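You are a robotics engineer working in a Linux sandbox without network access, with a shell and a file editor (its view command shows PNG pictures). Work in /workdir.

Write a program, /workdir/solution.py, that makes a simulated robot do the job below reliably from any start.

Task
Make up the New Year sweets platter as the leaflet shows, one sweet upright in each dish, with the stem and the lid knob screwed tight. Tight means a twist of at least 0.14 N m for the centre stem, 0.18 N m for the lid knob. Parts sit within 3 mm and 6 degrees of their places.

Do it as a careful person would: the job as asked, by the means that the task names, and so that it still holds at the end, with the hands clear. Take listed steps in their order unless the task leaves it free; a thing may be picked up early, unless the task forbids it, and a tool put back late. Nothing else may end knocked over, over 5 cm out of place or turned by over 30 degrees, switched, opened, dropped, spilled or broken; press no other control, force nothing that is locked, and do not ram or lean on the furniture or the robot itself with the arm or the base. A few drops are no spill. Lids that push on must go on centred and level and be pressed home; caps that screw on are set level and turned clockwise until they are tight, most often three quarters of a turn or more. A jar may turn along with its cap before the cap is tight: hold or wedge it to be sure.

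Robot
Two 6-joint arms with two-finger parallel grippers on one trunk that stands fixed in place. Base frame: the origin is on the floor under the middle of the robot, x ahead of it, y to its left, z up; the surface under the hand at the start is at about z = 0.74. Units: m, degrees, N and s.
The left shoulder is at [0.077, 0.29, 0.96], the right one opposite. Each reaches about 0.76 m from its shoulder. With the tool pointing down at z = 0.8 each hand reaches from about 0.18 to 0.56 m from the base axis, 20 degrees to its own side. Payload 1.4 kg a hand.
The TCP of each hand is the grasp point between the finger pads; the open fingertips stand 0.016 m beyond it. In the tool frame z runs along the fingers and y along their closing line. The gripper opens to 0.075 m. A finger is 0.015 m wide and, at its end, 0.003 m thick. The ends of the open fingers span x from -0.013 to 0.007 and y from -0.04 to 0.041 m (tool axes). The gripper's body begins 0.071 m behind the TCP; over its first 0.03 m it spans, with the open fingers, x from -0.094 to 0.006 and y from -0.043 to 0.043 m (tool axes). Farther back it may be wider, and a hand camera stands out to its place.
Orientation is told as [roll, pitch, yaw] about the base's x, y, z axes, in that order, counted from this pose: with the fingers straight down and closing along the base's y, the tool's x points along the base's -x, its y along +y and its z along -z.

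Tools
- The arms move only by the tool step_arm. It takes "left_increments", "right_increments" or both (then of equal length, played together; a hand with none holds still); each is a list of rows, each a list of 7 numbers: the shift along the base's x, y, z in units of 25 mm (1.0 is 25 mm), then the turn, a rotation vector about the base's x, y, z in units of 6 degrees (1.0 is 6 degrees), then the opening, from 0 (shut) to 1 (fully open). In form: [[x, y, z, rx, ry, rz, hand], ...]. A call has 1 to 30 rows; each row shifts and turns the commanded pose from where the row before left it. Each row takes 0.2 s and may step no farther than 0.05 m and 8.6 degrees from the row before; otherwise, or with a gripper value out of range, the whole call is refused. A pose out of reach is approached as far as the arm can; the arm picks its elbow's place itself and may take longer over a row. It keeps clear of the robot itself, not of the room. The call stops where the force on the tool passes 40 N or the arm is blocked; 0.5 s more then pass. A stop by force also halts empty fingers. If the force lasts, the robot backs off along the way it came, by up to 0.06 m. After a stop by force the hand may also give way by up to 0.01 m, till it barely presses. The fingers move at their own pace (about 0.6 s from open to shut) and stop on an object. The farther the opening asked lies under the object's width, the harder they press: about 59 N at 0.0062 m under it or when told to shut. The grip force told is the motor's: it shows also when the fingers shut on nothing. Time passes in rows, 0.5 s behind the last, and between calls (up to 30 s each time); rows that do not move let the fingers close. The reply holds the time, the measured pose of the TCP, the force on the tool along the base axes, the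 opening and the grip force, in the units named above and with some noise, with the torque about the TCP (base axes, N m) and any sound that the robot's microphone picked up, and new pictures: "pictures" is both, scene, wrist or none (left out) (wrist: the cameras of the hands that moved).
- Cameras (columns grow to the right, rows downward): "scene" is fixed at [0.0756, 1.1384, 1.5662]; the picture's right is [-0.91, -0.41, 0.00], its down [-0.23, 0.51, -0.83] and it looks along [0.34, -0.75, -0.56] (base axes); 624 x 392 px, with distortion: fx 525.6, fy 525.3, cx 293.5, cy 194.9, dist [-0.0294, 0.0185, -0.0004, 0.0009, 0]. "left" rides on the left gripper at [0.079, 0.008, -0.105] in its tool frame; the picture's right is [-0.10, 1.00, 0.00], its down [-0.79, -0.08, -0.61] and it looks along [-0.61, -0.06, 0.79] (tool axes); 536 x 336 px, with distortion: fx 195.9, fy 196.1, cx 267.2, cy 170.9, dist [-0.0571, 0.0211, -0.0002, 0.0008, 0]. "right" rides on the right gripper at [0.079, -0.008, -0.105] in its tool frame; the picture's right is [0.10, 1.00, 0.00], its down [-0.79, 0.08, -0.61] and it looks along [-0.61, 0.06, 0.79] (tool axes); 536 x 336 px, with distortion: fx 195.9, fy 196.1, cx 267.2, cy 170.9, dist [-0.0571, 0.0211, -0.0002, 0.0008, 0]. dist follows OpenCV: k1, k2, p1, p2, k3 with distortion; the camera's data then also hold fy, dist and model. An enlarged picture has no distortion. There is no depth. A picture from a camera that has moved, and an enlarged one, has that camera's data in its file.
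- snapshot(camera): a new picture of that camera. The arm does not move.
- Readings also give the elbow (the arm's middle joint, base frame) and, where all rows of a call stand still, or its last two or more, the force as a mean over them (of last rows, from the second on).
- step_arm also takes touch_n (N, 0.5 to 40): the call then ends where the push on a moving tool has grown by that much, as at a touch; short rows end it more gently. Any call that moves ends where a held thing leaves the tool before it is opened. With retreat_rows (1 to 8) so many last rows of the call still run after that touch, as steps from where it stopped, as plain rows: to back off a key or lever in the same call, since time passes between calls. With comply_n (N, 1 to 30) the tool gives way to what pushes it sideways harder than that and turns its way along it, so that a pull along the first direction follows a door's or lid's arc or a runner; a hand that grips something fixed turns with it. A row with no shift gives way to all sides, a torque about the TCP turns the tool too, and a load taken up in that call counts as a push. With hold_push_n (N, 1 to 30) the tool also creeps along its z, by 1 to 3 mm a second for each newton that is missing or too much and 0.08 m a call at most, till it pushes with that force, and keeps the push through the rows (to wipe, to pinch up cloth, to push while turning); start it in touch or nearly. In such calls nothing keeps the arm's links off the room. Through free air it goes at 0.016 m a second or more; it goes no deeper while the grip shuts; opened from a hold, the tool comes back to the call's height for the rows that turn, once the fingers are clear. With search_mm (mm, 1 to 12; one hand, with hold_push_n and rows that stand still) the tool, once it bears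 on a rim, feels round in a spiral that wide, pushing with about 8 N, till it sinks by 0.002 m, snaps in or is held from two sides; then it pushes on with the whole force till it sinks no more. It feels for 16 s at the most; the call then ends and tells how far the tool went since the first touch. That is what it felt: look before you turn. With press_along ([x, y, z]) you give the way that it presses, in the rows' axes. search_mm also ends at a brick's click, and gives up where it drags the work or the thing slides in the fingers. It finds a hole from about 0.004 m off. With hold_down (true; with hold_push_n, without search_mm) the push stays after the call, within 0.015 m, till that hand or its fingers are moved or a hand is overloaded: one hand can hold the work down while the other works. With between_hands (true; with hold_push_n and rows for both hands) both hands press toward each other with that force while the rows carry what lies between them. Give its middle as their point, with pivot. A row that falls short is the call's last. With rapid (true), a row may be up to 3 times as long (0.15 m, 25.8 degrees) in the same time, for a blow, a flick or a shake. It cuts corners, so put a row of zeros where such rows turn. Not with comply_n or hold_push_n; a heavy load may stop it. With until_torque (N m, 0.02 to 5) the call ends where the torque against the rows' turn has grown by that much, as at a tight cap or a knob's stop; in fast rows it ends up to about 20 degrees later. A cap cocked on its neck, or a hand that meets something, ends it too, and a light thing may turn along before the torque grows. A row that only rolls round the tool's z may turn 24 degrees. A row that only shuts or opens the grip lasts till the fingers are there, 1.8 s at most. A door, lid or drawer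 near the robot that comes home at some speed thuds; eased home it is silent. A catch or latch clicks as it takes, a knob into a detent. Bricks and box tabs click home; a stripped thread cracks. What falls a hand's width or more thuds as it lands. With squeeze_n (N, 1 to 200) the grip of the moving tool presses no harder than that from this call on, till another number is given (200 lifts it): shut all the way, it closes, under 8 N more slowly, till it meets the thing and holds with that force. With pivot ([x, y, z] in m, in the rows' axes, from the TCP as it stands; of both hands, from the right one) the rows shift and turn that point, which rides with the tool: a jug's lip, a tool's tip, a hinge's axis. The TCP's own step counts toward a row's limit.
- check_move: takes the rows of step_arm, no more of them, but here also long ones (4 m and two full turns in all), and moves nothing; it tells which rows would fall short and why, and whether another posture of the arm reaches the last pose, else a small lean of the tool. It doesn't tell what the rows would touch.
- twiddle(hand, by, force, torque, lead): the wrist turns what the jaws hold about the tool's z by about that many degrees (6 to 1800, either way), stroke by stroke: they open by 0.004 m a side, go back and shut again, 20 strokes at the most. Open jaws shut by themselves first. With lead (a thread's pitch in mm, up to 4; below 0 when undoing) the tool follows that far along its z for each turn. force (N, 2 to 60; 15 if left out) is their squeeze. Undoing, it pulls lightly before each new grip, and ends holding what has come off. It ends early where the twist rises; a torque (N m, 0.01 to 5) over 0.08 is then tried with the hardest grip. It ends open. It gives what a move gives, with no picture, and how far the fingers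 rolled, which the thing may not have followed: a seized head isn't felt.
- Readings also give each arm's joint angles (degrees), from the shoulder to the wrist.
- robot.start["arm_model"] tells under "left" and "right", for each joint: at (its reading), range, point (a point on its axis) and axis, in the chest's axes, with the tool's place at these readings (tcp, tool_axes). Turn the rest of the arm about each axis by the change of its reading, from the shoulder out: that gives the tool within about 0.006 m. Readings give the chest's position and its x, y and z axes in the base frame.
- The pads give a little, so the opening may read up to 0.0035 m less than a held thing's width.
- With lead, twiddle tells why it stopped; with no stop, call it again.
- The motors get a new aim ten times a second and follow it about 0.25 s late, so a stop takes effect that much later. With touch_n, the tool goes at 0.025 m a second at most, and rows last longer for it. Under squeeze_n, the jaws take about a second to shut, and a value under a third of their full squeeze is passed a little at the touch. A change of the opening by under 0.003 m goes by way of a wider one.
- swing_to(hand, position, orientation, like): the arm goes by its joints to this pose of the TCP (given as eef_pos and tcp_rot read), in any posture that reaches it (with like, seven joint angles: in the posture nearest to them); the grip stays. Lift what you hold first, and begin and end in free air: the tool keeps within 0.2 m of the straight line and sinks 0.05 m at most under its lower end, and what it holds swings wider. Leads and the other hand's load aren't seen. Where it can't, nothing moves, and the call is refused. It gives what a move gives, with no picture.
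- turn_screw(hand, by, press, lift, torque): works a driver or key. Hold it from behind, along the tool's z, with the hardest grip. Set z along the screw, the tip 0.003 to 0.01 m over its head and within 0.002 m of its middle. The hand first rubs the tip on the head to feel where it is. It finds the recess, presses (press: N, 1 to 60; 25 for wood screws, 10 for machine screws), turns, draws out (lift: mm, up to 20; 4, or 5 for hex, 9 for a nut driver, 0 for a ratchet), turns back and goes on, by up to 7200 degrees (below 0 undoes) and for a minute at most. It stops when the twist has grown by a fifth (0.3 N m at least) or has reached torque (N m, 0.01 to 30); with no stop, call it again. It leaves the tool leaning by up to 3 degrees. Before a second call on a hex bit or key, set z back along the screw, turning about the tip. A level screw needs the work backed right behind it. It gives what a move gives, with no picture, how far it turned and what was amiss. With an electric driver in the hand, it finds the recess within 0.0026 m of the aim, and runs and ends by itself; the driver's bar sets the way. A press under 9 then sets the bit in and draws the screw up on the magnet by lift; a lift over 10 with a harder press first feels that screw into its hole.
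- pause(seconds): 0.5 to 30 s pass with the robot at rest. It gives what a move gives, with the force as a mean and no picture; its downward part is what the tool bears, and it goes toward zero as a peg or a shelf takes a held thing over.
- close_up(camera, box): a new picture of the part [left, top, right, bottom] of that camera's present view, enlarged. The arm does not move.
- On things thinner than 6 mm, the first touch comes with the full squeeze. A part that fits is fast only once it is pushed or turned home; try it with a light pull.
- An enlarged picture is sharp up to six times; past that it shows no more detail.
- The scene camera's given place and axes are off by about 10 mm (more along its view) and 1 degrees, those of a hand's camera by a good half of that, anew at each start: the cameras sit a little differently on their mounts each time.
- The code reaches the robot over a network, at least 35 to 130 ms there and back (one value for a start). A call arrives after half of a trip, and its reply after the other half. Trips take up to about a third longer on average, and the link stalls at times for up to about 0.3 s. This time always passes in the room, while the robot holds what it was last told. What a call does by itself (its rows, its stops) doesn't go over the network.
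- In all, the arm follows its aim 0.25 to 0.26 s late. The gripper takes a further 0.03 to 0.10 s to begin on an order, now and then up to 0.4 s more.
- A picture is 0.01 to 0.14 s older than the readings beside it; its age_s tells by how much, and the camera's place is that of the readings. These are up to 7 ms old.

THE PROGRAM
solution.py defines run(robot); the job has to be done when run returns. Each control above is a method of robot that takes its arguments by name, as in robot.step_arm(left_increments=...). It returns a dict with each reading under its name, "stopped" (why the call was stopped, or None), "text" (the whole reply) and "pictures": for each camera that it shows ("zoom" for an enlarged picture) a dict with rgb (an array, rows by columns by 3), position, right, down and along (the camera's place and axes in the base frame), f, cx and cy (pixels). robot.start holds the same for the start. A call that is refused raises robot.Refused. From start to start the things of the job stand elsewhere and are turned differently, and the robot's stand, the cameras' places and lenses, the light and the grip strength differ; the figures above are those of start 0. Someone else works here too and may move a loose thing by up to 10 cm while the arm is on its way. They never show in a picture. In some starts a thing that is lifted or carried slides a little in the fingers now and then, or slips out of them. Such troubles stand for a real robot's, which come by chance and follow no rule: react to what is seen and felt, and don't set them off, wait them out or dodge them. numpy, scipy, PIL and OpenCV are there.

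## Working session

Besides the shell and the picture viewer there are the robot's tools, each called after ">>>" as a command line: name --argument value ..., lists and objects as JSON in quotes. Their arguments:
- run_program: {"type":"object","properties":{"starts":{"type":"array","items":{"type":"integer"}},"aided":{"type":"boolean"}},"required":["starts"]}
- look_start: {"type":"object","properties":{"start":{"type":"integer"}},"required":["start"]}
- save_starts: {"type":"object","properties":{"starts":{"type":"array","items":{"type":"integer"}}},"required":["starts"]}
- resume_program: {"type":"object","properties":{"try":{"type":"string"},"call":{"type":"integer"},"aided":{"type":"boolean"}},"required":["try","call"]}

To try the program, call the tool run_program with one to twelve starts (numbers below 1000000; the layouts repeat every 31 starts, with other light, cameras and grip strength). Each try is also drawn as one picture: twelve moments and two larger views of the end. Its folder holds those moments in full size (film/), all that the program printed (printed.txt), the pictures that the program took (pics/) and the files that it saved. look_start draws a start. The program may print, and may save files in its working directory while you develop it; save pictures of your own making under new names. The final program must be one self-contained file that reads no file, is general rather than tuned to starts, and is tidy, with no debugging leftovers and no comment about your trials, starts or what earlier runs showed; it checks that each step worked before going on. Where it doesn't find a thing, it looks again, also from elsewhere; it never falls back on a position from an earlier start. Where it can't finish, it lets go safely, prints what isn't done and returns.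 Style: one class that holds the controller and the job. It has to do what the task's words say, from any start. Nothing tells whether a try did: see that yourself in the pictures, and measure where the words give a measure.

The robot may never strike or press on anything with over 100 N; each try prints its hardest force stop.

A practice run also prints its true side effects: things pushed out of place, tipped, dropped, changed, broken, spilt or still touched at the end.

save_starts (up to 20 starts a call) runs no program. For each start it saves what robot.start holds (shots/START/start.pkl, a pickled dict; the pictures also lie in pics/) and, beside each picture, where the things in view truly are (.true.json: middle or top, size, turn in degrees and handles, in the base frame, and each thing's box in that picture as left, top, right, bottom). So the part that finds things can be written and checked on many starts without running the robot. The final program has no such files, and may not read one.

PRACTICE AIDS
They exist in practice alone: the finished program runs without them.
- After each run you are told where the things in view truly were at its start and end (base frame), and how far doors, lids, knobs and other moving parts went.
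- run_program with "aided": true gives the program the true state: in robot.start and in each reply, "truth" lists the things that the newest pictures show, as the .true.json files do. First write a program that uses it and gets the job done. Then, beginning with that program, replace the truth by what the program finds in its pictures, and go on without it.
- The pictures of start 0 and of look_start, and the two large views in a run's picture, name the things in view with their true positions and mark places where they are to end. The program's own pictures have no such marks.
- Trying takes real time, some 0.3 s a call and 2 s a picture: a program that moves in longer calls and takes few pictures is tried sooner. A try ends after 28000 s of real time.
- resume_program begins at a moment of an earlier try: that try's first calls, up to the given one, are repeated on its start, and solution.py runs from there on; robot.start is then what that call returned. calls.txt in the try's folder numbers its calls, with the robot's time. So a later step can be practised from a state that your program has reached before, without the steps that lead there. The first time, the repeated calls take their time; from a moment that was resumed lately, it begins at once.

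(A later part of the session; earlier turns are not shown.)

```bash
cd /workdir; for s in 0 1 3 6 8 9 10 12 16 17 18 19; do echo "== $s"; grep -h "DROP\|GIVING" runs/023_start$s/out.txt | sed 's/ PRINT//; s/  */ /g' | cut -c1-170; done
```

```text
== 0
 67 132.9 DROP jelly from [368.5 -57.9 26.3 y45] -> [([0.378, -0.074, 0.756], 0)] platter [552.6 29.9 0.0 y1]
 117 238.8 DROP jelly from [393.6 97.7 25.0 y-30] -> [([0.432, 0.292, 0.758], 78)] platter [552.9 30.4 0.0 y-0]
 291 617.0 DROP stem from [348.1 166.3 25.3 y-30] -> [([0.428, 0.037, 0.765], 78)] platter [439.2 33.6 0.0 y2]
 522 1037.3 GIVING UP a cream dish is not to be found
 538 1068.3 DROP cream from [516.6 232.2 24.7 y-173] -> [([0.534, 0.294, 0.752], 0), ([0.52, 0.181, 0.752], 0)] platter [436.1 30.9 0.0 y2]
 855 1623.2 DROP jelly from [382.2 -195.0 24.9 y15] -> [([0.398, -0.14, 0.756], 0)] platter [437.5 28.1 0.0 y2]
 938 1762.4 DROP ingot from [403.5 -286.0 26.0 y-18] -> [([0.405, -0.289, 0.755], 0)] platter [435.8 31.4 0.0 y2]
 991 1862.7 DROP ingot from [373.2 -402.5 26.1 y-80] -> [([0.393, -0.255, 0.755], 0)] platter [436.2 31.6 0.0 y2]
1067 2002.5 DROP lid from [632.6 -359.6 16.2 y0] -> [([0.574, -0.306, 0.766], 0)] platter [436.9 32.6 0.0 y2]
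1380 2442.8 DROP knob from [390.6 -461.3 24.7 y-30] -> [([0.445, -0.387, 0.753], 0)] platter [434.8 30.7 0.0 y2]
== 1
 69 145.2 DROP jelly from [336.6 58.1 25.6 y-45] -> [([0.349, 0.044, 0.756], 0)] platter [552.4 -31.8 0.0 y1]
 136 287.3 DROP ingot from [360.5 -15.2 24.1 y-32] -> [([0.415, -0.1, 0.755], 0)] platter [552.4 -31.7 0.0 y1]
 500 1002.6 DROP jelly from [376.9 -185.5 26.3 y15] -> [([0.386, -0.187, 0.756], 0)] platter [415.6 -27.7 0.0 y-2]
 661 1307.1 DROP lid from [674.6 -402.3 17.2 y-15] -> [([0.566, -0.372, 0.766], 0)] platter [414.9 -26.7 0.0 y-2]
1199 2170.3 GIVING UP no grasp sets the fallen lid knob upright
== 3
 104 210.1 DROP stem from [376.8 -185.0 25.2 y15] -> [([0.381, -0.191, 0.774], 0)] platter [419.7 20.4 0.0 y0]
 306 567.1 DROP green from [562.6 368.6 22.3 y-132] -> [([0.409, 0.057, 0.782], 0)] platter [419.5 18.8 0.0 y0]
 427 803.3 DROP jelly from [255.0 -170.6 22.4 y-75] -> [([0.394, -0.129, 0.756], 0)] platter [418.5 18.6 0.0 y0]
 460 879.5 DROP jelly from [253.8 50.8 25.4 y-75] -> [([0.487, 0.01, 0.766], 0)] platter [418.7 19.8 0.0 y0]
 537 1031.0 DROP jelly from [276.3 -267.4 25.4 y45] -> [([0.328, -0.245, 0.756], 0)] platter [418.2 18.3 0.0 y0]
 588 1132.8 DROP ingot from [240.8 -40.6 26.3 y-92] -> [([0.338, 0.0, 0.764], 76)] platter [419.3 19.8 0.0 y0]
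 607 1159.3 GIVING UP no grasp sets the fallen chocolate ingot upright
 623 1200.5 DROP ingot from [293.0 -353.9 25.2 y20] -> [([0.39, -0.174, 0.754], 76)] platter [418.6 18.8 0.0 y0]
 812 1564.7 DROP ingot from [358.4 17.8 35.1 y-85] -> [([0.397, 0.026, 0.785], 0)] platter [418.4 19.8 0.0 y1]
 868 1673.0 GIVING UP no grasp sets the fallen chocolate ingot upright
 959 1849.6 DROP lid from [458.7 -360.6 22.2 y-15] -> [([0.432, -0.119, 0.783], 9)] platter [420.8 19.2 0.0 y0]
1045 2003.5 GIVING UP a lid is not to be found
1061 2032.1 DROP knob from [302.8 -412.0 26.2 y-30] -> [([0.362, -0.404, 0.753], 90)] platter [418.3 17.7 0.0 y1]
== 6
 69 141.6 DROP jelly from [329.6 73.8 25.1 y-45] -> [([0.334, 0.067, 0.756], 0)] platter [509.5 12.2 0.0 y-2]
 117 243.1 DROP ingot from [312.1 -14.6 24.8 y16] -> [([0.374, -0.214, 0.754], 76)] platter [508.4 12.4 0.0 y-0]
 232 464.2 DROP cream from [515.6 221.3 22.1 y77] -> [([0.521, 0.105, 0.764], 19)] platter [421.4 19.9 0.0 y-3]
 353 679.1 GIVING UP a cream dish is not to be found
 370 714.3 DROP cream from [335.6 214.8 22.9 y-126] -> [([0.365, 0.182, 0.752], 0), ([0.521, 0.105, 0.764], 19)] platter [423.8 22.1 0.0 y-3]
 448 859.1 DROP cream from [668.4 310.9 20.1 y-161] -> [([0.524, 0.111, 0.763], 17), ([0.663, 0.312, 0.752], 0)] platter [422.7 23.0 0.0 y-3]
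 656 1229.5 DROP jelly from [305.8 -112.3 24.0 y-60] -> [([0.355, -0.109, 0.756], 0)] platter [423.6 20.2 0.0 y-3]
 830 1567.7 DROP ingot from [333.1 -338.7 25.3 y80] -> [([0.341, -0.276, 0.755], 0)] platter [421.2 19.4 0.0 y-2]
1017 1904.4 DROP lid from [427.5 24.8 47.7 y42] -> [([0.421, 0.024, 0.794], 6)] platter [420.4 20.4 0.0 y-3]
1088 2019.9 GIVING UP a lid is not to be found
1341 2377.7 DROP knob from [311.2 -442.0 25.7 y-30] -> [([0.311, -0.44, 0.753], 0)] platter [420.0 17.0 0.0 y-3]
== 8
 68 135.2 DROP jelly from [363.9 -43.2 25.0 y45] -> [([0.382, -0.092, 0.756], 0)] platter [546.6 67.8 0.0 y1]
 127 247.9 DROP jelly from [375.1 155.8 26.2 y-30] -> [([0.452, 0.333, 0.758], 77)] platter [546.9 65.8 0.0 y-0]
 248 463.9 GIVING UP a jelly cup is not to be found
 295 568.3 DROP stem from [657.4 -106.7 23.8 y15] -> [([0.641, -0.154, 0.752], 90)] platter [435.7 62.0 0.0 y3]
 327 621.9 DROP lid from [599.9 -335.5 18.7 y0] -> [([0.577, -0.346, 0.766], 0)] platter [437.2 62.4 0.0 y3]
 346 646.0 GIVING UP no grasp sets the fallen centre stem upright
 604 1108.4 DROP jelly from [393.9 -459.5 25.6 y-30] -> [([0.45, 0.203, 0.758], 77), ([0.402, -0.468, 0.756], 0)] platter [438.0 62.9 0.0 y3]
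 687 1253.3 DROP ingot from [359.6 -367.7 24.6 y60] -> [([0.44, -0.197, 0.755], 0)] platter [438.8 62.6 0.0 y3]
 718 1313.2 DROP ingot from [498.1 -108.5 26.5 y-3] -> [([0.42, 0.011, 0.765], 0)] platter [437.8 63.3 0.0 y3]
 829 1539.2 GIVING UP too many tries failed
 946 1753.9 GIVING UP too many tries failed
 978 1825.1 GIVING UP no grasp takes the chocolate ingot to its place
1089 2005.1 GIVING UP a lid is not to be found
1104 2030.5 DROP knob from [449.2 -125.4 25.8 y30] -> [([0.458, 0.007, 0.82], 10)] platter [438.4 63.2 0.0 y3]
1247 2307.4 GIVING UP too many tries failed
== 9
 84 176.8 DROP jelly from [338.7 107.1 25.3 y-30] -> [([0.341, 0.099, 0.756], 0)] platter [512.6 -38.0 0.0 y0]
 161 330.0 DROP stem from [596.2 -186.9 22.1 y15] -> [([0.591, -0.19, 0.774], 0)] platter [416.4 -4.7 0.0 y-3]
 589 1096.5 DROP jelly from [518.2 -210.7 23.4 y60] -> [([0.51, -0.211, 0.756], 0)] platter [417.7 -9.1 0.0 y-3]
 649 1199.3 DROP ingot from [341.4 -242.9 26.6 y9] -> [([0.404, -0.152, 0.755], 0)] platter [417.7 -7.9 0.0 y-3]
 753 1385.7 DROP ingot from [371.3 -172.7 25.2 y-11] -> [([0.42, -0.114, 0.785], 0)] platter [417.9 -7.6 0.0 y-3]
 790 1457.9 GIVING UP no grasp sets the fallen chocolate ingot upright
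 805 1492.3 DROP lid from [520.9 -365.2 21.0 y-15] -> [([0.449, -0.061, 0.796], 16)] platter [418.1 -5.8 0.0 y-3]
 877 1612.7 GIVING UP a lid is not to be found
1174 2003.6 DROP knob from [347.6 -314.5 24.6 y-0] -> [([0.435, -0.201, 0.753], 90)] platter [415.6 -10.7 0.0 y-4]
2086 3271.2 GIVING UP too many tries failed
== 10
 69 139.0 DROP jelly from [307.9 60.6 25.2 y-45] -> [([0.352, 0.079, 0.756], 0)] platter [483.4 13.3 0.0 y-8]
 234 438.6 DROP cream from [590.9 222.0 24.4 y180] -> [([0.493, 0.038, 0.782], 0)] platter [419.2 26.6 0.0 y-11]
 494 893.5 DROP ingot from [295.0 163.4 25.5 y-2] -> [([0.312, 0.161, 0.755], 0)] platter [418.6 26.1 0.0 y-11]
 526 952.5 DROP ingot from [269.8 -65.6 26.5 y-111] -> [([0.291, -0.064, 0.755], 0)] platter [417.9 26.1 0.0 y-11]
 631 1157.7 DROP lid from [497.8 -353.8 21.8 y-0] -> [([0.517, -0.282, 0.766], 0)] platter [418.5 26.7 0.0 y-11]
 686 1250.2 DROP knob from [289.3 -259.8 26.3 y45] -> [([0.423, -0.083, 0.807], 3)] platter [419.7 26.2 0.0 y-11]
== 12
 69 148.3 DROP jelly from [306.7 106.5 25.3 y-45] -> [([0.298, 0.133, 0.756], 0)] platter [481.7 14.1 0.0 y-0]
 100 210.7 DROP jelly from [316.0 8.7 25.3 y-45] -> [([0.331, 0.012, 0.756], 0)] platter [480.8 13.1 0.0 y1]
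 203 424.3 DROP stem from [441.5 -222.2 24.9 y15] -> [([0.505, -0.242, 0.752], 90)] platter [418.4 17.9 0.0 y-1]
 222 450.9 GIVING UP no grasp sets the fallen centre stem upright
 263 530.6 DROP cream from [304.3 264.1 23.8 y8] -> [([0.302, 0.271, 0.752], 0)] platter [418.8 18.8 0.0 y-2]
 358 696.5 DROP green from [513.2 383.4 24.0 y-15] -> [([0.484, 0.15, 0.763], 17)] platter [418.5 16.1 0.0 y-2]
 599 1194.8 DROP green from [338.4 217.9 20.6 y-40] -> [([0.369, 0.186, 0.752], 0)] platter [421.0 15.0 0.0 y-1]
 952 1871.3 DROP knob from [412.7 16.9 98.5 y-2] -> [([0.424, 0.03, 0.82], 0)] platter [418.9 14.9 0.0 y-2]
== 16
 76 146.9 DROP stem from [475.4 -37.5 23.4 y30] -> [([0.47, -0.038, 0.774], 0)] platter [458.5 159.7 0.0 y0]
 139 282.9 DROP jelly from [318.2 -17.3 26.2 y45] -> [([0.321, -0.053, 0.756], 0)] platter [462.2 158.8 0.0 y-0]
 190 392.5 DROP ingot from [388.1 -104.7 26.7 y67] -> [([0.382, -0.122, 0.755], 0)] platter [462.2 158.8 0.0 y-0]
 573 1095.5 DROP ingot from [294.9 179.7 25.9 y9] -> [([0.289, 0.18, 0.755], 0)] platter [412.2 39.6 0.0 y2]
 696 1310.2 DROP lid from [494.3 -269.4 21.4 y-0] -> [([0.468, -0.09, 0.789], 12)] platter [410.8 39.2 0.0 y2]
 782 1455.5 GIVING UP a lid is not to be found
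 798 1480.1 DROP knob from [245.8 -234.8 25.1 y75] -> [([0.249, -0.232, 0.753], 0)] platter [411.3 39.1 0.0 y2]
== 17
 90 175.1 DROP jelly from [415.0 -61.7 25.6 y30] -> [([0.446, -0.1, 0.756], 0)] platter [524.5 101.4 0.0 y-6]
 138 267.5 DROP ingot from [509.2 -75.3 25.1 y-16] -> [([0.522, -0.08, 0.755], 0)] platter [526.1 100.7 0.0 y-6]
 218 434.7 DROP stem from [664.6 -137.7 23.2 y15] -> [([0.633, -0.128, 0.774], 0)] platter [420.7 31.8 0.0 y-6]
 297 582.2 DROP cream from [392.0 310.5 23.5 y-93] -> [([0.485, 0.106, 0.767], 10)] platter [420.0 31.0 0.0 y-6]
 415 781.7 DROP cream from [539.5 250.6 23.1 y-139] -> [([0.535, 0.155, 0.752], 0)] platter [421.7 32.9 0.0 y-7]
 588 1082.0 DROP green from [511.8 308.3 24.4 y-78] -> [([0.537, 0.227, 0.752], 0)] platter [421.8 31.8 0.0 y-6]
 773 1429.8 DROP ingot from [345.1 189.9 25.2 y-2] -> [([0.43, 0.208, 0.754], 76)] platter [422.3 33.0 0.0 y-6]
1015 1660.7 GIVING UP a chocolate ingot is not to be found
1136 1781.1 GIVING UP no grasp sets the fallen chocolate ingot upright
1487 2039.3 GIVING UP too many tries failed
1721 2392.0 DROP lid from [419.9 48.9 40.7 y-34] -> [([0.429, 0.045, 0.786], 0)] platter [420.5 49.5 0.0 y-5]
1826 2557.1 DROP knob from [409.7 -359.9 25.9 y-15] -> [([0.492, -0.334, 0.753], 170)] platter [417.4 46.5 0.0 y-5]
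== 18
 70 144.4 DROP jelly from [416.1 74.5 24.6 y-30] -> [([0.506, 0.213, 0.756], 0)] platter [597.1 10.7 0.0 y-4]
 103 208.9 DROP ingot from [396.4 -42.9 26.5 y85] -> [([0.439, -0.161, 0.754], 76)] platter [597.8 10.5 0.0 y-3]
 236 473.6 DROP stem from [616.1 -157.0 25.7 y15] -> [([0.6, -0.161, 0.774], 0)] platter [458.0 21.5 0.0 y-0]
 394 725.8 DROP cream from [567.4 205.0 21.8 y-177] -> [([0.445, 0.088, 0.765], 7)] platter [457.9 22.4 0.0 y-0]
 563 1023.7 DROP green from [445.6 413.0 23.7 y-71] -> [([0.419, 0.075, 0.782], 0)] platter [458.4 22.0 0.0 y-0]
 804 1439.6 DROP jelly from [514.7 -178.4 25.1 y15] -> [([0.51, 0.087, 0.768], 78)] platter [458.9 20.5 0.0 y-1]
 896 1621.5 DROP jelly from [357.2 -239.3 25.4 y15] -> [([0.428, -0.158, 0.756], 0)] platter [457.7 22.1 0.0 y-1]
 947 1712.8 DROP ingot from [403.9 -132.7 25.4 y32] -> [([0.424, -0.115, 0.755], 0)] platter [458.2 20.3 0.0 y-1]
 980 1774.0 DROP ingot from [401.6 -313.7 25.5 y22] -> [([0.455, -0.245, 0.755], 0)] platter [459.5 18.9 0.0 y-1]
== 19
 68 139.4 DROP jelly from [371.9 -4.6 27.1 y45] -> [([0.378, -0.034, 0.756], 0)] platter [540.7 8.3 0.0 y-2]
 404 761.4 DROP green from [508.0 -261.4 25.6 y-80] -> [([0.507, -0.254, 0.752], 0)] platter [450.2 25.8 0.0 y-3]
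 499 927.0 DROP jelly from [473.9 -358.4 25.4 y-15] -> [([0.518, -0.11, 0.758], 77)] platter [449.4 25.2 0.0 y-4]
 590 1105.3 DROP ingot from [361.7 -360.8 25.5 y-60] -> [([0.388, -0.328, 0.755], 0)] platter [450.0 23.1 0.0 y-4]
 746 1386.3 DROP lid from [563.4 -228.7 22.9 y15] -> [([0.573, -0.224, 0.766], 0)] platter [450.1 24.9 0.0 y-4]
 886 1641.8 GIVING UP a lid is not to be found
1467 2422.8 DROP knob from [384.9 -502.8 25.3 y-30] -> [([0.437, -0.439, 0.753], 0)] platter [483.0 -99.7 0.0 y-6]
```

```bash
cd /workdir; grep -h -B4 -A6 "!! stop: .*left the tool" runs/023_start*/out.txt | grep -v "PRINT Trying\|recover\|trim\|descend" | sed 's/  */ /g' | cut -c1-175
```

```text
 777 1509.7 plunge -> miss [-0.4 -0.1 -0.1] at z 8.2 F [-1.2, 1.3, 2.0] M [0.01, 0.03, -0.03] w 0.0513
 779 1512.4 pick -> F [-1.4, 0.7, 0.3] M [-0.01, -0.02, -0.02] w 0.0259
 780 1516.0 !! stop: stopped in row 10 (right hand): the held thing left the tool; the commanded pose is now the measured one
 784 1523.1 plunge -> miss [ 1.1 -0.2 1.1] at z 98.0 F [2.3, -2.1, -1.0] M [-0.02, -0.04, -0.02] w 0.0128
 787 1525.9 leads -> knob [[385.0, -523.0, 749.0], [381.0, -521.0, 746.0]]
 799 1540.0 attitude knob views 3 match 0.74 [382.4 -522.5 2.0 y0] err mm [1. 6.] z 2.0 yaw 0.0 tilt est 2.9 true 0
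 799 1540.0 examine -> knob lost=False [382.0 -522.0 0.0 y0] err mm [1. 6.] z 0.0 yaw 0.0 tilt est 0.0 true 0
--
 123 256.0 look_after -> jelly [325.8 4.5 0.0 y45] err mm [-5.2 -7.5] z 0.0 yaw 0.0 tilt est 0.0 true 0
 125 262.1 plunge -> miss [ 0.1 -0.1 -0.4] at z 25.4 F [-2.6, -2.2, 0.9] M [-0.04, 0.03, 0.04] w 0.0668
 127 266.3 pick -> F [-0.7, -1.4, 0.1] M [-0.01, -0.03, -0.02] w 0.0431
 128 268.9 !! stop: stopped in row 10 (right hand): the held thing left the tool; the commanded pose is now the measured one
 132 276.0 plunge -> miss [1.8 0.7 1.3] at z 113.9 F [3.1, 3.1, -1.5] M [0.01, -0.03, -0.02] w 0.0231
 135 278.8 leads -> jelly [[300.0, 154.0, 757.0], [328.0, 7.0, 765.0], [328.0, 8.0, 777.0], [335.0, 16.0, 755.0]]
 148 301.9 attitude jelly views 3 match 0.43 [284.6 142.3 57.9 y41] err mm [-7.9 1.8] z 57.9 yaw 0.0 tilt est 144.6 true 0
 148 301.9 examine -> jelly lost=True [327.4 6.8 0.0 y0] err mm [-4.6 -7.2] z 0.0 yaw 0.0 tilt est 0.0 true 0
--
 641 1281.9 plunge -> miss [-2. -0.3 -6.9] at z 11.0 F [-5.6, -8.5, 0.6] M [0.03, -0.05, -0.04] w 0.0278
 644 1286.1 pick -> F [2.9, 5.9, -1.1] M [-0.08, 0.03, 0.01] w 0.0031
 645 1289.6 !! stop: stopped in row 10 (right hand): the held thing left the tool; the commanded pose is now the measured one
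 649 1296.9 plunge -> miss [-0.5 0.9 4.4] at z 116.3 F [4.1, 6.8, 0.2] M [-0.01, -0.03, 0.03] w 0.0121
 653 1307.8 leads -> green [[336.0, 216.0, 755.0]]
 665 1322.5 attitude green views 3 match 0.99 [336.0 215.7 -1.0 y-33] err mm [ 1. -7.3] z -1.0 yaw -1.4 tilt est 0.1 true 0
 665 1322.5 examine -> green lost=False [336.0 215.7 0.0 y-33] err mm [ 1. -7.3] z 0.0 yaw -1.4 tilt est 0.0 true 0
--
 705 1399.2 look_after -> jelly [296.6 124.8 0.0 y-44] err mm [-1.4 -8.2] z 0.0 yaw 0.0 tilt est 0.0 true 0
 707 1405.6 plunge -> miss [1.8 0.2 0.8] at z 27.3 F [-0.7, 0.9, 1.9] M [0.04, 0.05, -0.01] w 0.0668
 709 1409.2 pick -> F [-0.1, 0.0, -0.5] M [-0.01, -0.01, 0.01] w 0.0430
 710 1412.2 !! stop: stopped in row 10 (left hand): the held thing left the tool; the commanded pose is now the measured one
 714 1419.3 plunge -> miss [-1.2 -0.7 -0.5] at z 112.2 F [0.2, -0.1, -2.2] M [0.01, -0.03, -0.05] w 0.0270
 717 1423.2 leads -> jelly [[294.0, 124.0, 765.0], [294.0, 124.0, 777.0]]
 729 1438.4 attitude jelly views 3 match 0.95 [293.7 122.5 -0.1 y-135] err mm [-2.4 -9.2] z -0.1 yaw 0.0 tilt est 1.2 true 0
 729 1438.4 examine -> jelly lost=False [293.5 123.0 0.0 y-135] err mm [-2.5 -9. ] z 0.0 yaw 0.0 tilt est 0.0 true 0
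--
1130 2035.0 look_after -> knob [413.4 -438.3 0.0 y-15] err mm [-14.6 -7.3] z 0.0 yaw 0.0 tilt est 0.0 true 0
1132 2040.8 plunge -> miss [-0.4 -0.1 -0.1] at z 8.9 F [-1.5, 1.3, 1.1] M [-0.02, 0.09, -0.02] w 0.0511
1134 2043.4 pick -> F [-1.4, 0.0, 0.5] M [0.01, 0.02, 0.01] w 0.0264
1135 2046.9 !! stop: stopped in row 10 (right hand): the held thing left the tool; the commanded pose is now the measured one
1139 2053.7 plunge -> miss [ 3.2 -0.1 2.5] at z 97.4 F [3.7, -1.1, -2.2] M [-0.03, -0.06, -0.02] w 0.0120
1142 2057.1 leads -> knob [[417.0, -444.0, 749.0], [413.0, -442.0, 746.0]]
1154 2070.3 attitude knob views 3 match 0.70 [413.8 -442.5 3.5 y137] err mm [-15.5 -7.3] z 3.5 yaw 0.0 tilt est 1.8 true 0
1154 2070.3 examine -> knob lost=False [413.5 -442.3 0.0 y137] err mm [-15.5 -7.3] z 0.0 yaw 0.0 tilt est 0.0 true 0
--
1636 2880.3 plunge -> miss [-0.4 -0.7 -0.7] at z 8.0 F [-2.6, 0.7, 2.0] M [-0.02, 0.03, 0.01] w 0.0511
1638 2883.1 pick -> F [-2.6, 1.3, -0.9] M [-0.02, -0.01, 0.02] w 0.0251
1639 2885.8 plunge -> miss [ 0.1 -0. -0.3] at z 44.2 F [3.2, -0.1, -2.6] M [-0.02, -0.03, -0.01] w 0.0251
1641 2889.4 !! stop: stopped in row 10 (right hand): the held thing left the tool; the commanded pose is now the measured one
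1645 2896.6 plunge -> miss [-0.3 0.1 -0.7] at z 124.2 F [2.5, 0.7, -1.5] M [-0.02, -0.04, 0.02] w 0.0120
1648 2900.2 leads -> knob [[459.0, -351.0, 748.0], [476.0, 125.0, 758.0]]
1660 2914.6 attitude knob views 3 match 0.57 [458.2 -348.9 9.5 y-97] err mm [-6.4 6.8] z 14.5 yaw 0.0 tilt est 24.1 true 90
1660 2914.6 examine -> knob lost=False [458.2 -348.9 5.6 y-121] err mm [-6.4 6.8] z 10.6 yaw 0.0 tilt est 24.1 true 90
--
 91 177.3 look_after -> jelly [372.7 161.3 0.0 y-30] err mm [-8.3 5.3] z 0.0 yaw 0.0 tilt est 0.0 true 0
 93 183.3 plunge -> miss [-0.4 0.6 -0.8] at z 25.0 F [-1.9, -0.4, 1.4] M [0.02, 0.01, 0.02] w 0.0670
 95 186.7 pick -> F [-1.5, 0.0, 0.2] M [-0.04, -0.03, 0.03] w 0.0427
 96 189.3 !! stop: stopped in row 10 (left hand): the held thing left the tool; the commanded pose is now the measured one
 100 196.0 plunge -> miss [ 1.2 -0.4 0.5] at z 111.9 F [2.0, -1.3, -1.5] M [-0.03, -0.02, 0.02] w 0.0270
 103 199.2 leads -> jelly [[371.0, 158.0, 766.0], [372.0, 158.0, 778.0]]
 115 214.2 attitude jelly views 3 match 0.90 [372.3 158.2 1.3 y-0] err mm [-8.7 5.3] z 1.3 yaw 0.0 tilt est 0.4 true 0
 115 214.2 examine -> jelly lost=False [372.2 158.4 0.0 y-0] err mm [-8.8 5.4] z 0.0 yaw 0.0 tilt est 0.0 true 0
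```

```bash
cd /workdir; t(){ awk -v a=$2 -v b=$3 '$1>=a && $1<=b' runs/023_start$1/out.txt | grep -v "trim\|descend\|plunge\|recover" | sed 's/  */ /g' | cut -c1-${4:-170}; }; t 0 380 560; (for s in 0 8 17 12 6 9 3 16 19 1 18 10; do python3 dev/replay.py 023_start$s; done > tmp/rep1.txt 2>&1 &)
```

```text
 381 782.4 leads -> cream []
 384 787.7 leads -> cream []
 387 794.9 leads -> cream []
 390 800.7 leads -> cream []
 393 806.6 leads -> cream []
 396 813.9 leads -> cream [[484.0, 301.0, 754.0]]
 408 830.8 attitude cream views 3 match 0.55 [504.8 299.9 2.3 y-55] err mm [-24.6 19.6] z 18.3 yaw 116.1 tilt est 12.0 true 26
 408 830.8 examine -> cream lost=True [392.5 227.8 0.0 y78] err mm [-128.5 4.8] z 0.0 yaw -108.7 tilt est 0.0 true 0
 411 837.7 leads -> cream [[533.0, 288.0, 755.0]]
 423 854.0 attitude cream views 3 match 0.55 [530.0 279.8 5.7 y-154] err mm [-0.8 -1.2] z 21.7 yaw 17.2 tilt est 9.6 true 26
 423 854.0 examine -> cream lost=True [392.5 227.8 0.0 y78] err mm [-128.5 4.8] z 0.0 yaw -108.7 tilt est 0.0 true 0
 426 862.4 leads -> cream []
 429 868.2 leads -> cream [[516.0, 295.0, 756.0], [731.0, 114.0, 756.0]]
 441 883.7 attitude cream views 3 match 0.53 [536.6 278.5 -0.4 y-153] err mm [ 4.7 -2. ] z 15.6 yaw 18.2 tilt est 13.9 true 26
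 441 883.7 examine -> cream lost=True [392.5 227.8 0.0 y78] err mm [-128.5 4.8] z 0.0 yaw -108.7 tilt est 0.0 true 0
 454 905.7 attitude cream views 3 match 0.51 [724.2 132.6 11.4 y-140] err mm [ 80.9 -85.6] z 11.4 yaw 27.6 tilt est 5.5 true 0
 454 905.7 examine -> cream lost=True [392.5 227.8 0.0 y78] err mm [-128.5 4.8] z 0.0 yaw -108.7 tilt est 0.0 true 0
 457 912.6 leads -> cream [[703.0, -140.0, 755.0], [698.0, -13.0, 754.0], [537.0, 279.0, 755.0]]
 471 937.8 attitude cream views 3 match 0.24 [704.7 -145.2 1.3 y62] err mm [ 61.1 -362.5] z 1.3 yaw -130.3 tilt est 2.6 true 0
 471 937.8 examine -> cream lost=True [392.5 227.8 0.0 y78] err mm [-128.5 4.8] z 0.0 yaw -108.7 tilt est 0.0 true 0
 484 958.2 attitude cream views 3 match 0.30 [700.8 -33.5 1.0 y51] err mm [ 57.8 -249. ] z 1.0 yaw -140.8 tilt est 6.6 true 0
 484 958.2 examine -> cream lost=True [392.5 227.8 0.0 y78] err mm [-128.5 4.8] z 0.0 yaw -108.7 tilt est 0.0 true 0
 488 969.6 leads -> cream [[532.0, 281.0, 756.0]]
 491 974.5 leads -> cream []
 494 981.2 leads -> cream [[514.0, 285.0, 756.0]]
 497 986.9 leads -> cream []
 501 995.4 leads -> cream []
 504 1002.2 leads -> cream []
 507 1008.5 leads -> cream []
 510 1014.2 leads -> cream []
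 513 1019.6 leads -> cream []
 516 1024.5 leads -> cream []
 519 1031.8 leads -> cream []
 522 1037.3 leads -> cream []
 522 1037.3 PRINT GIVING UP a cream dish is not to be found
 525 1042.5 == advance cream
 525 1042.5 carry left cream#2 [517.3 233.4 0.0 y-172] to [405.1 -27.9 6.0 y-118] seat strain 0.19 tilt 10 lean 0>0 at [41. -4.]
 529 1050.9 look_after -> cream [518.3 232.5 0.0 y-173] err mm [-2.7 9.5] z 0.0 yaw 0.4 tilt est 0.0 true 0
 533 1059.8 pick -> F [-2.2, 1.0, 0.9] M [-0.03, -0.02, -0.01] w 0.0031
 538 1068.3 PRINT DROP cream from [516.6 232.2 24.7 y-173] -> [([0.534, 0.294, 0.752], 0), ([0.52, 0.181, 0.752], 0)] platter [436.1 30.9 0.0 y2]
 539 1069.1 PRINT Trying again: dropped.
 545 1077.5 leads -> cream [[517.0, 189.0, 755.0], [531.0, 302.0, 755.0], [690.0, -123.0, 755.0]]
 557 1092.7 attitude cream views 3 match 1.00 [517.4 190.0 -0.3 y-168] err mm [-2.5 9.1] z -0.3 yaw 0.5 tilt est 0.3 true 0
 557 1092.7 examine -> cream lost=False [517.5 190.1 0.0 y-168] err mm [-2.5 9.1] z 0.0 yaw 0.5 tilt est 0.0 true 0
 557 1092.7 == advance cream
 557 1092.7 carry left cream#2 [517.5 190.1 0.0 y-168] to [406.1 -25.1 6.0 y-117] seat strain 0.28 tilt 20 lean 0>0 at [41. -6.]
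 560 1100.8 look_after -> cream [517.8 190.4 0.0 y-168] err mm [-2.2 9.4] z 0.0 yaw 0.7 tilt est 0.0 true 0
```

```bash
cd /workdir; cat > tmp/t.sh <<'EOF'
awk -v a=$2 -v b=$3 '$1>=a && $1<=b' /workdir/runs/$1/out.txt | grep -v "trim\|descend\|recover\|leads -> [a-z]* \[\]\|${5:-plunge}" | sed 's/  */ /g; s/err mm //; s/the commanded pose is now the measured one//' | cut -c1-${4:-165}
EOF
chmod +x tmp/t.sh; tmp/t.sh 023_start0 112 290 | grep -v "look_after -> platter\|check_hold\|pick"; tmp/t.sh 023_start0 370 381
```

```text
 117 238.8 PRINT DROP jelly from [393.6 97.7 25.0 y-30] -> [([0.432, 0.292, 0.758], 78)] platter [552.9 30.4 0.0 y-0]
 118 239.6 PRINT Trying again: dropped.
 124 249.8 leads -> jelly [[430.0, 309.0, 758.0]]
 136 264.1 attitude jelly views 3 match 0.67 [433.0 285.0 14.0 y-172] [-1.2 8.4] z 28.0 yaw 0.0 tilt est 77.3 true 78
 136 264.1 examine -> jelly lost=False [433.0 285.0 14.7 y-172] [-1.2 8.4] z 28.7 yaw 0.0 tilt est 77.3 true 78
 136 264.1 set_upright jelly lean 77
 136 264.1 carry left jelly#10 [433.0 285.0 14.7 y8] to [465.0 340.0 0.0 y-150] spot strain 0.18 tilt 45 lean 77>0 at [-0. -8.]
 139 278.9 look_after -> jelly [432.3 287.8 14.4 y8] [-1.8 11.3] z 28.4 yaw 0.0 tilt est 76.9 true 78
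 141 284.6 PRINT Trying again: the fingers don't get down to their place.
 144 290.8 set_upright jelly lean 77
 144 290.8 carry left jelly#10 [432.3 287.8 14.4 y23] to [465.0 340.0 0.0 y-150] spot strain 0.69 tilt 55 lean 77>0 at [-0. -9.]
 147 304.6 PRINT Trying again: the jelly cup is not where it was.
 153 316.1 leads -> jelly [[432.0, 309.0, 755.0]]
 165 330.0 attitude jelly views 3 match 0.63 [433.4 284.3 12.9 y-172] [-1.1 8.5] z 27.9 yaw 0.0 tilt est 74.9 true 77
 165 330.0 examine -> jelly lost=True [432.3 287.8 14.4 y23] [-1.8 12.3] z 29.4 yaw 0.0 tilt est 76.9 true 77
 168 338.8 leads -> jelly [[430.0, 307.0, 756.0]]
 180 354.3 attitude jelly views 3 match 0.67 [432.7 284.9 13.3 y-175] [-1.6 9.4] z 28.3 yaw 0.0 tilt est 78.2 true 77
 180 354.3 examine -> jelly lost=False [432.7 284.9 15.2 y-172] [-1.6 9.4] z 30.2 yaw 0.0 tilt est 78.2 true 77
 180 354.3 set_upright jelly lean 78
 180 354.3 carry left jelly#10 [432.7 284.9 15.2 y23] to [465.0 340.0 0.0 y-150] spot strain 0.70 tilt 40 lean 78>0 at [-0. -7.]
 183 367.1 look_after -> jelly [430.3 286.9 14.8 y24] [-4. 11.2] z 29.8 yaw 0.0 tilt est 76.6 true 77
 190 384.1 PRINT Trying again: the fingers missed the jelly cup.
 193 390.1 set_upright jelly lean 77
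 193 390.1 carry left jelly#10 [430.3 286.9 14.8 y-156] to [465.0 340.0 0.0 y-165] spot strain 0.76 tilt -30 lean 77>0 at [0. 4.]
 197 409.3 PRINT Trying again: the jelly cup is not where it was.
 203 421.1 leads -> jelly [[424.0, 283.0, 757.0]]
 215 435.0 attitude jelly views 3 match 0.78 [442.8 269.1 13.1 y-125] [-1.8 9.1] z 27.1 yaw 0.0 tilt est 75.1 true 78
 215 435.0 examine -> jelly lost=False [442.8 269.1 14.1 y-125] [-1.8 9.1] z 28.1 yaw 0.0 tilt est 75.1 true 78
 215 435.0 set_upright jelly lean 75
 215 435.0 carry left jelly#10 [442.8 269.1 14.1 y-110] to [465.0 340.0 0.0 y-15] spot strain 0.57 tilt -25 lean 75>0 at [0. 3.]
 218 452.1 look_after -> jelly [443.3 272.3 13.9 y-108] [-1.7 11.8] z 27.9 yaw 0.0 tilt est 75.8 true 78
 235 493.6 leads -> jelly [[466.0, 334.0, 765.0], [472.0, 334.0, 768.0], [467.0, 334.0, 778.0]]
 247 508.1 attitude jelly views 3 match 0.86 [465.9 333.2 1.5 y-135] [-3.1 9.3] z 1.5 yaw 0.0 tilt est 0.6 true 0
 247 508.1 examine -> jelly lost=False [465.9 333.4 0.0 y-135] [-3.1 9.4] z 0.0 yaw 0.0 tilt est 0.0 true 0
 247 508.1 == draw_platter
 247 508.1 drag [552.9 30.4 0.0 y-0] to [430.0 30.0 0.0 y-0]
 260 541.8 drag -> [437.4 31.6 0.0 y2][-1.6 6.6] z 0.0 yaw 0.1 tilt est 0.0 true 0
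 260 541.8 == draw_platter
 260 541.8 == advance stem
 260 541.8 carry right stem#1 [631.8 -150.8 0.0 y15] to [345.0 160.0 0.0 y120] spot strain 0.55 tilt 38 lean 0>0 at [-7. 0.]
 264 557.7 look_after -> stem [631.7 -151.6 0.0 y15] [1.7 7.4] z 0.0 yaw 0.0 tilt est 0.0 true 0
 277 585.4 == advance stem
 277 585.4 carry left stem#1 [345.0 160.0 0.0 y-30] to [437.4 31.6 11.5 y32] seat strain 0.06 tilt 10 lean 0>0 at [-4. 0.]
 282 598.8 look_after -> stem [346.6 166.5 0.0 y-30] [-0.4 7.5] z 0.0 yaw 0.0 tilt est 0.0 true 0
 371 760.4 look_after -> stem [435.2 30.7 16.0 y107] [-3. 5.9] z 0.0 yaw 0.0 tilt est 0.5 true 0
 371 760.4 check_seat -> stem [0. 0. 0.]
 371 760.4 == advance stem
 371 760.4 == advance stem
 371 760.4 == advance cream
 371 760.4 carry left cream#3 [392.5 227.8 0.0 y78] to [502.0 32.5 6.0 y2] seat strain 0.55 tilt 20 lean 0>0 at [ -6. -30.]
 375 772.0 PRINT Trying again: the cream dish is not where it was.
```

```bash
cd /workdir; cat > tmp/tr.py <<'EOF'
"""tr.py RUN name lo hi: true places of things of that name as they change"""
import sys,pickle,numpy as np
D=pickle.load(open(f'/workdir/runs/{sys.argv[1]}/log.pkl','rb'));seen={}
for n,(nm,k,r) in enumerate(D['log'],1):
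    if r.get('pictures') and int(sys.argv[3])<=n<=int(sys.argv[4]):
        for t in r.get('truth',[]):
            if sys.argv[2] in t['name']:
                key=next((k for k in seen if np.linalg.norm(np.array(k[:3])-t['centre'])<.004 and abs(k[3]-t['tilt'])<5),None)
                if key is None: key=(*t['centre'],t['tilt']);seen[key]=[n,n,t['yaw']]
                seen[key][1]=n
for k,v in seen.items(): print(k,'calls',v[0],'-',v[1],'yaw',v[2])
EOF
python3 tmp/tr.py 023_start0 cream 100 400;  tmp/t.sh 023_start0 215 240 200 xxx
```

```text
(0.397, 0.224, 0.752, 0) calls 106 - 183 yaw -10.0
(0.522, 0.235, 0.752, 0) calls 106 - 227 yaw 85.0
(0.643, 0.217, 0.752, 0) calls 106 - 400 yaw 102.0
(0.394, 0.217, 0.752, 0) calls 197 - 218 yaw -12.0
(0.518, 0.294, 0.793, 74) calls 227 - 227 yaw 102.0
(0.53, 0.283, 0.764, 26) calls 235 - 400 yaw 99.0
(0.521, 0.223, 0.752, 0) calls 235 - 400 yaw 97.0
 215 435.0 attitude jelly views 3 match 0.78 [442.8 269.1 13.1 y-125] [-1.8 9.1] z 27.1 yaw 0.0 tilt est 75.1 true 78
 215 435.0 examine -> jelly lost=False [442.8 269.1 14.1 y-125] [-1.8 9.1] z 28.1 yaw 0.0 tilt est 75.1 true 78
 215 435.0 set_upright jelly lean 75
 215 435.0 carry left jelly#10 [442.8 269.1 14.1 y-110] to [465.0 340.0 0.0 y-15] spot strain 0.57 tilt -25 lean 75>0 at [0. 3.]
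 218 452.1 look_after -> jelly [443.3 272.3 13.9 y-108] [-1.7 11.8] z 27.9 yaw 0.0 tilt est 75.8 true 78
 220 459.4 plunge -> miss [1. 0.1 0.5] at z 19.9 F [-1.1, -1.8, 3.2] M [0.04, 0.04, 0.03] w 0.0613
 222 466.4 pick -> F [-0.6, -0.9, -0.8] M [-0.02, -0.03, 0.02] w 0.0448
 223 469.1 plunge -> miss [ 0.4 0.3 -0.3] at z 52.3 F [2.6, -0.1, -3.7] M [0.03, -0.02, 0.03] w 0.0448
 227 477.5 check_hold change [ 1.9 -0.3 -0.1 -0.6 -2.4 0.2] [-4.1 9.6] z 5.2 yaw 0.0 tilt est 3.5 true 8
 229 483.2 plunge -> miss [-3.3 -4.4 1.9] at z -0.1 F [-2.8, -0.7, 2.8] M [-0.05, 0.05, 0.02] w 0.0422
 232 489.2 plunge -> miss [0.6 0.6 0.3] at z 90.1 F [2.3, -0.2, -2.5] M [-0.02, -0.04, 0.02] w 0.0552
 235 493.6 leads -> jelly [[466.0, 334.0, 765.0], [472.0, 334.0, 768.0], [467.0, 334.0, 778.0]]
```

```bash
cd /workdir; tmp/t.sh 023_start8 127 250 | head -24; echo; tmp/t.sh 023_start17 773 1140 | grep -v "look_after -> platter\|check_hold\|pick\|leads" | head -40; echo;  tmp/t.sh 023_start6 232 355 | head -20; cat tmp/rep1.txt
```

```text
 127 247.9 PRINT DROP jelly from [375.1 155.8 26.2 y-30] -> [([0.452, 0.333, 0.758], 77)] platter [546.9 65.8 0.0 y-0]
 128 248.7 PRINT Trying again: dropped.
 134 258.9 leads -> jelly [[447.0, 350.0, 759.0]]
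 146 272.6 attitude jelly views 3 match 0.59 [433.6 327.7 14.0 y146] [-10.7 8.1] z 30.0 yaw 0.0 tilt est 75.8 true 77
 146 272.6 examine -> jelly lost=True [449.6 351.9 0.0 y0] [-2.4 18.9] z 16.0 yaw 0.0 tilt est 0.0 true 77
 149 281.4 leads -> jelly [[447.0, 347.0, 755.0]]
 161 297.0 attitude jelly views 3 match 0.62 [432.6 327.4 14.7 y149] [-11.4 7.9] z 30.7 yaw 0.0 tilt est 78.0 true 77
 161 297.0 examine -> jelly lost=True [449.6 351.9 0.0 y0] [-2.4 18.9] z 16.0 yaw 0.0 tilt est 0.0 true 77
 167 307.0 leads -> jelly [[447.0, 349.0, 760.0]]
 170 312.6 leads -> jelly [[451.0, 344.0, 749.0]]
 182 338.3 leads -> jelly [[445.0, 353.0, 760.0], [442.0, 348.0, 765.0], [443.0, 350.0, 764.0]]
 185 343.9 leads -> jelly [[377.0, -133.0, 757.0]]
 198 365.5 attitude jelly views 3 match 0.09 [393.5 -123.8 70.5 y-90] [ 0.9 -31.8] z 70.5 yaw 0.0 tilt est 138.7 true 0
 198 365.5 examine -> jelly lost=True [449.6 351.9 0.0 y0] [-2.4 18.9] z 16.0 yaw 0.0 tilt est 0.0 true 77
 208 388.1 leads -> jelly [[444.0, 348.0, 755.0]]
 211 393.2 leads -> jelly [[386.0, -120.0, 760.0]]
 224 412.3 attitude jelly views 3 match 0.25 [389.4 -110.8 -1.9 y-154] [ 2.6 -8.9] z -1.9 yaw 0.0 tilt est 43.3 true 0
 224 412.3 examine -> jelly lost=True [449.6 351.9 0.0 y0] [-2.4 18.9] z 16.0 yaw 0.0 tilt est 0.0 true 77
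 248 463.9 PRINT GIVING UP a jelly cup is not to be found

 773 1429.8 PRINT DROP ingot from [345.1 189.9 25.2 y-2] -> [([0.43, 0.208, 0.754], 76)] platter [422.3 33.0 0.0 y-6]
 774 1430.8 PRINT Trying again: dropped.
 792 1457.5 attitude ingot views 3 match 0.62 [417.8 228.9 8.4 y4] [-12.6 6. ] z 16.4 yaw 3.7 tilt est 73.9 true 76
 792 1457.5 examine -> ingot lost=False [417.8 228.9 10.7 y4] [-12.6 6. ] z 18.7 yaw 3.7 tilt est 73.9 true 76
 792 1457.5 set_upright ingot lean 74
 792 1457.5 carry right ingot#13 [417.8 228.9 10.7 y4] to [375.0 205.0 0.0 y90] spot strain 2.28 tilt -35 lean 74>0 at [0. 5.]
 797 1474.2 look_after -> ingot [415.3 228.6 9.1 y4] [-15.3 5.5] z 17.1 yaw 4.0 tilt est 77.4 true 76
 806 1495.6 !! right hand out of reach, approached as far as the arm can: row 21 (row 21: the arm would meet the other arm; short by 0.012 m and 7.0 degrees)
 809 1497.4 !! right hand out of reach, approached as far as the arm can: row 1 (row 1: the arm would meet the other arm; short by 0.013 m and 3.0 degrees)
 811 1498.3 !! right hand out of reach, approached as far as the arm can: row 1 (row 1: the arm would meet the other arm; short by 0.004 m and 1.0 degrees)
 813 1499.2 !! right hand out of reach, approached as far as the arm can: row 1 (row 1: the arm would meet the other arm; short by 0.005 m and 1.0 degrees)
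 815 1500.1 !! right hand out of reach, approached as far as the arm can: row 1 (row 1: the arm would meet the other arm; short by 0.005 m and 1.0 degrees)
 817 1501.0 !! right hand out of reach, approached as far as the arm can: row 1 (row 1: the arm would meet the other arm; short by 0.005 m and 1.0 degrees)
 819 1501.9 !! right hand out of reach, approached as far as the arm can: row 1 (row 1: the arm would meet the other arm; short by 0.005 m and 1.0 degrees)
 821 1503.0 !! right hand out of reach, approached as far as the arm can: row 2 (row 2: the arm would meet the other arm; short by 0.01 m and 2.0 degrees)
 825 1506.8 !! right hand out of reach, approached as far as the arm can: row 1 (row 1: the arm would meet the other arm; short by 0.004 m and 0.0 degrees)
 827 1508.5 !! right hand out of reach, approached as far as the arm can: row 1 (row 1: the arm would meet the other arm; short by 0.005 m and 0.0 degrees)
 828 1509.3 !! right hand out of reach, approached as far as the arm can: row 1 (row 1: the arm would meet the other arm; short by 0.018 m and 6.0 degrees)
 831 1512.0 !! left hand out of reach, approached as far as the arm can: row 2 (row 2: the arm would meet the other arm; short by 0.015 m and 5.0 degrees)
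 835 1515.5 !! left hand out of reach, approached as far as the arm can: row 2 (row 2: the arm would meet the other arm; short by 0.019 m and 3.0 degrees)
 840 1517.0 !! left hand out of reach, approached as far as the arm can: row 2 (row 2: the arm would meet the other arm; short by 0.014 m and 5.0 degrees)
 845 1520.0 !! left hand out of reach, approached as far as the arm can: row 2 (row 2: the arm would meet the other arm; short by 0.02 m and 2.0 degrees)
 848 1520.8 attitude ingot views 3 match 0.23 [336.1 54.5 88.5 y-98] [ -49.3 -113.6] z 88.5 yaw 13.9 tilt est 68.1 true 0
 848 1520.8 examine -> ingot lost=True [375.0 205.0 0.0 y90] [ 3. 42.] z 0.0 yaw 22.0 tilt est 0.0 true 0
 850 1526.9 !! left hand out of reach, approached as far as the arm can: row 2 (row 2: the arm would meet the other arm; short by 0.012 m and 6.0 degrees)
 854 1530.4 !! left hand out of reach, approached as far as the arm can: row 2 (row 2: the arm would meet the other arm; short by 0.022 m and 5.0 degrees)
 859 1533.3 !! left hand out of reach, approached as far as the arm can: row 2 (row 2: the arm would meet the other arm; short by 0.014 m and 5.0 degrees)
 864 1536.2 !! left hand out of reach, approached as far as the arm can: row 2 (row 2: the arm would meet the other arm; short by 0.02 m and 2.0 degrees)
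 867 1537.1 attitude ingot views 3 match 0.40 [377.5 -32.1 35.0 y-7] [-146.2 71.7] z 35.0 yaw -7.2 tilt est 136.8 true 0
 867 1537.1 examine -> ingot lost=True [375.0 205.0 0.0 y90] [ 3. 42.] z 0.0 yaw 22.0 tilt est 0.0 true 0
 869 1543.4 !! left hand out of reach, approached as far as the arm can: row 2 (row 2: the arm would meet the other arm; short by 0.019 m and 5.0 degrees)
 873 1546.9 !! left hand out of reach, approached as far as the arm can: row 2 (row 2: the arm would meet the other arm; short by 0.015 m and 4.0 degrees)
 877 1550.6 !! left hand out of reach, approached as far as the arm can: row 2 (row 2: the arm would meet the other arm; short by 0.009 m and 5.0 degrees)
 881 1554.2 !! left hand out of reach, approached as far as the arm can: row 2 (row 2: the arm would meet the other arm; short by 0.01 m and 4.0 degrees)
 885 1557.8 !! left hand out of reach, approached as far as the arm can: row 2 (row 2: the arm would meet the other arm; short by 0.015 m and 1.0 degrees)
 889 1561.4 !! left hand out of reach, approached as far as the arm can: row 2 (row 2: the arm would meet the other arm; short by 0.018 m and 5.0 degrees)
 893 1565.1 !! left hand out of reach, approached as far as the arm can: row 2 (row 2: the arm would meet the other arm; short by 0.018 m and 1.0 degrees)
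 897 1567.2 !! left hand out of reach, approached as far as the arm can: row 2 (row 2: the arm would meet the other arm; short by 0.014 m and 3.0 degrees)
 904 1572.9 !! left hand out of reach, approached as far as the arm can: row 4 (row 4: the arm would meet the other arm; short by 0.018 m and 6.0 degrees)
 911 1582.7 !! left hand out of reach, approached as far as the arm can: row 7 (row 7: the arm would meet the other arm; short by 0.012 m and 4.0 degrees)

 232 464.2 PRINT DROP cream from [515.6 221.3 22.1 y77] -> [([0.521, 0.105, 0.764], 19)] platter [421.4 19.9 0.0 y-3]
 233 465.2 PRINT Trying again: dropped.
 242 480.6 leads -> cream [[583.0, -292.0, 755.0]]
 255 503.3 attitude cream views 3 match 0.29 [612.3 -273.9 -7.3 y1] [ 91.4 -378.5] z -5.3 yaw -38.7 tilt est 2.0 true 19
 255 503.3 examine -> cream lost=True [500.7 51.6 0.0 y0] [-20.3 -53.4] z 2.0 yaw -40.0 tilt est 0.0 true 19
 259 515.1 leads -> cream [[526.0, 103.0, 757.0]]
 271 531.5 attitude cream views 3 match 0.49 [514.9 112.4 7.5 y47] [-4.8 8. ] z 9.5 yaw 7.5 tilt est 6.4 true 19
 271 531.5 examine -> cream lost=True [500.7 51.6 0.0 y0] [-20.3 -53.4] z 2.0 yaw -40.0 tilt est 0.0 true 19
 277 544.0 leads -> cream [[521.0, 111.0, 755.0]]
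 289 561.4 attitude cream views 3 match 0.49 [512.5 112.2 10.8 y47] [-7.2 7.8] z 12.8 yaw 6.8 tilt est 6.2 true 19
 289 561.4 examine -> cream lost=True [500.7 51.6 0.0 y0] [-20.3 -53.4] z 2.0 yaw -40.0 tilt est 0.0 true 19
 307 593.9 leads -> cream [[529.0, 103.0, 756.0]]
 313 605.6 leads -> cream [[522.0, 112.0, 754.0]]
 323 626.5 leads -> cream [[523.0, 104.0, 755.0]]
 326 632.5 leads -> cream [[511.0, 116.0, 754.0]]
 329 638.3 leads -> cream [[522.0, 102.0, 756.0]]
 341 661.7 leads -> cream [[491.0, -441.0, 755.0]]
 353 679.1 attitude cream views 3 match 0.26 [508.0 -450.5 -14.2 y-151] [ -13.6 -554.6] z -12.2 yaw 169.0 tilt est 4.8 true 19
 353 679.1 examine -> cream lost=True [500.7 51.6 0.0 y0] [-20.3 -53.4] z 2.0 yaw -40.0 tilt est 0.0 true 19
 353 679.1 PRINT GIVING UP a cream dish is not to be found
```

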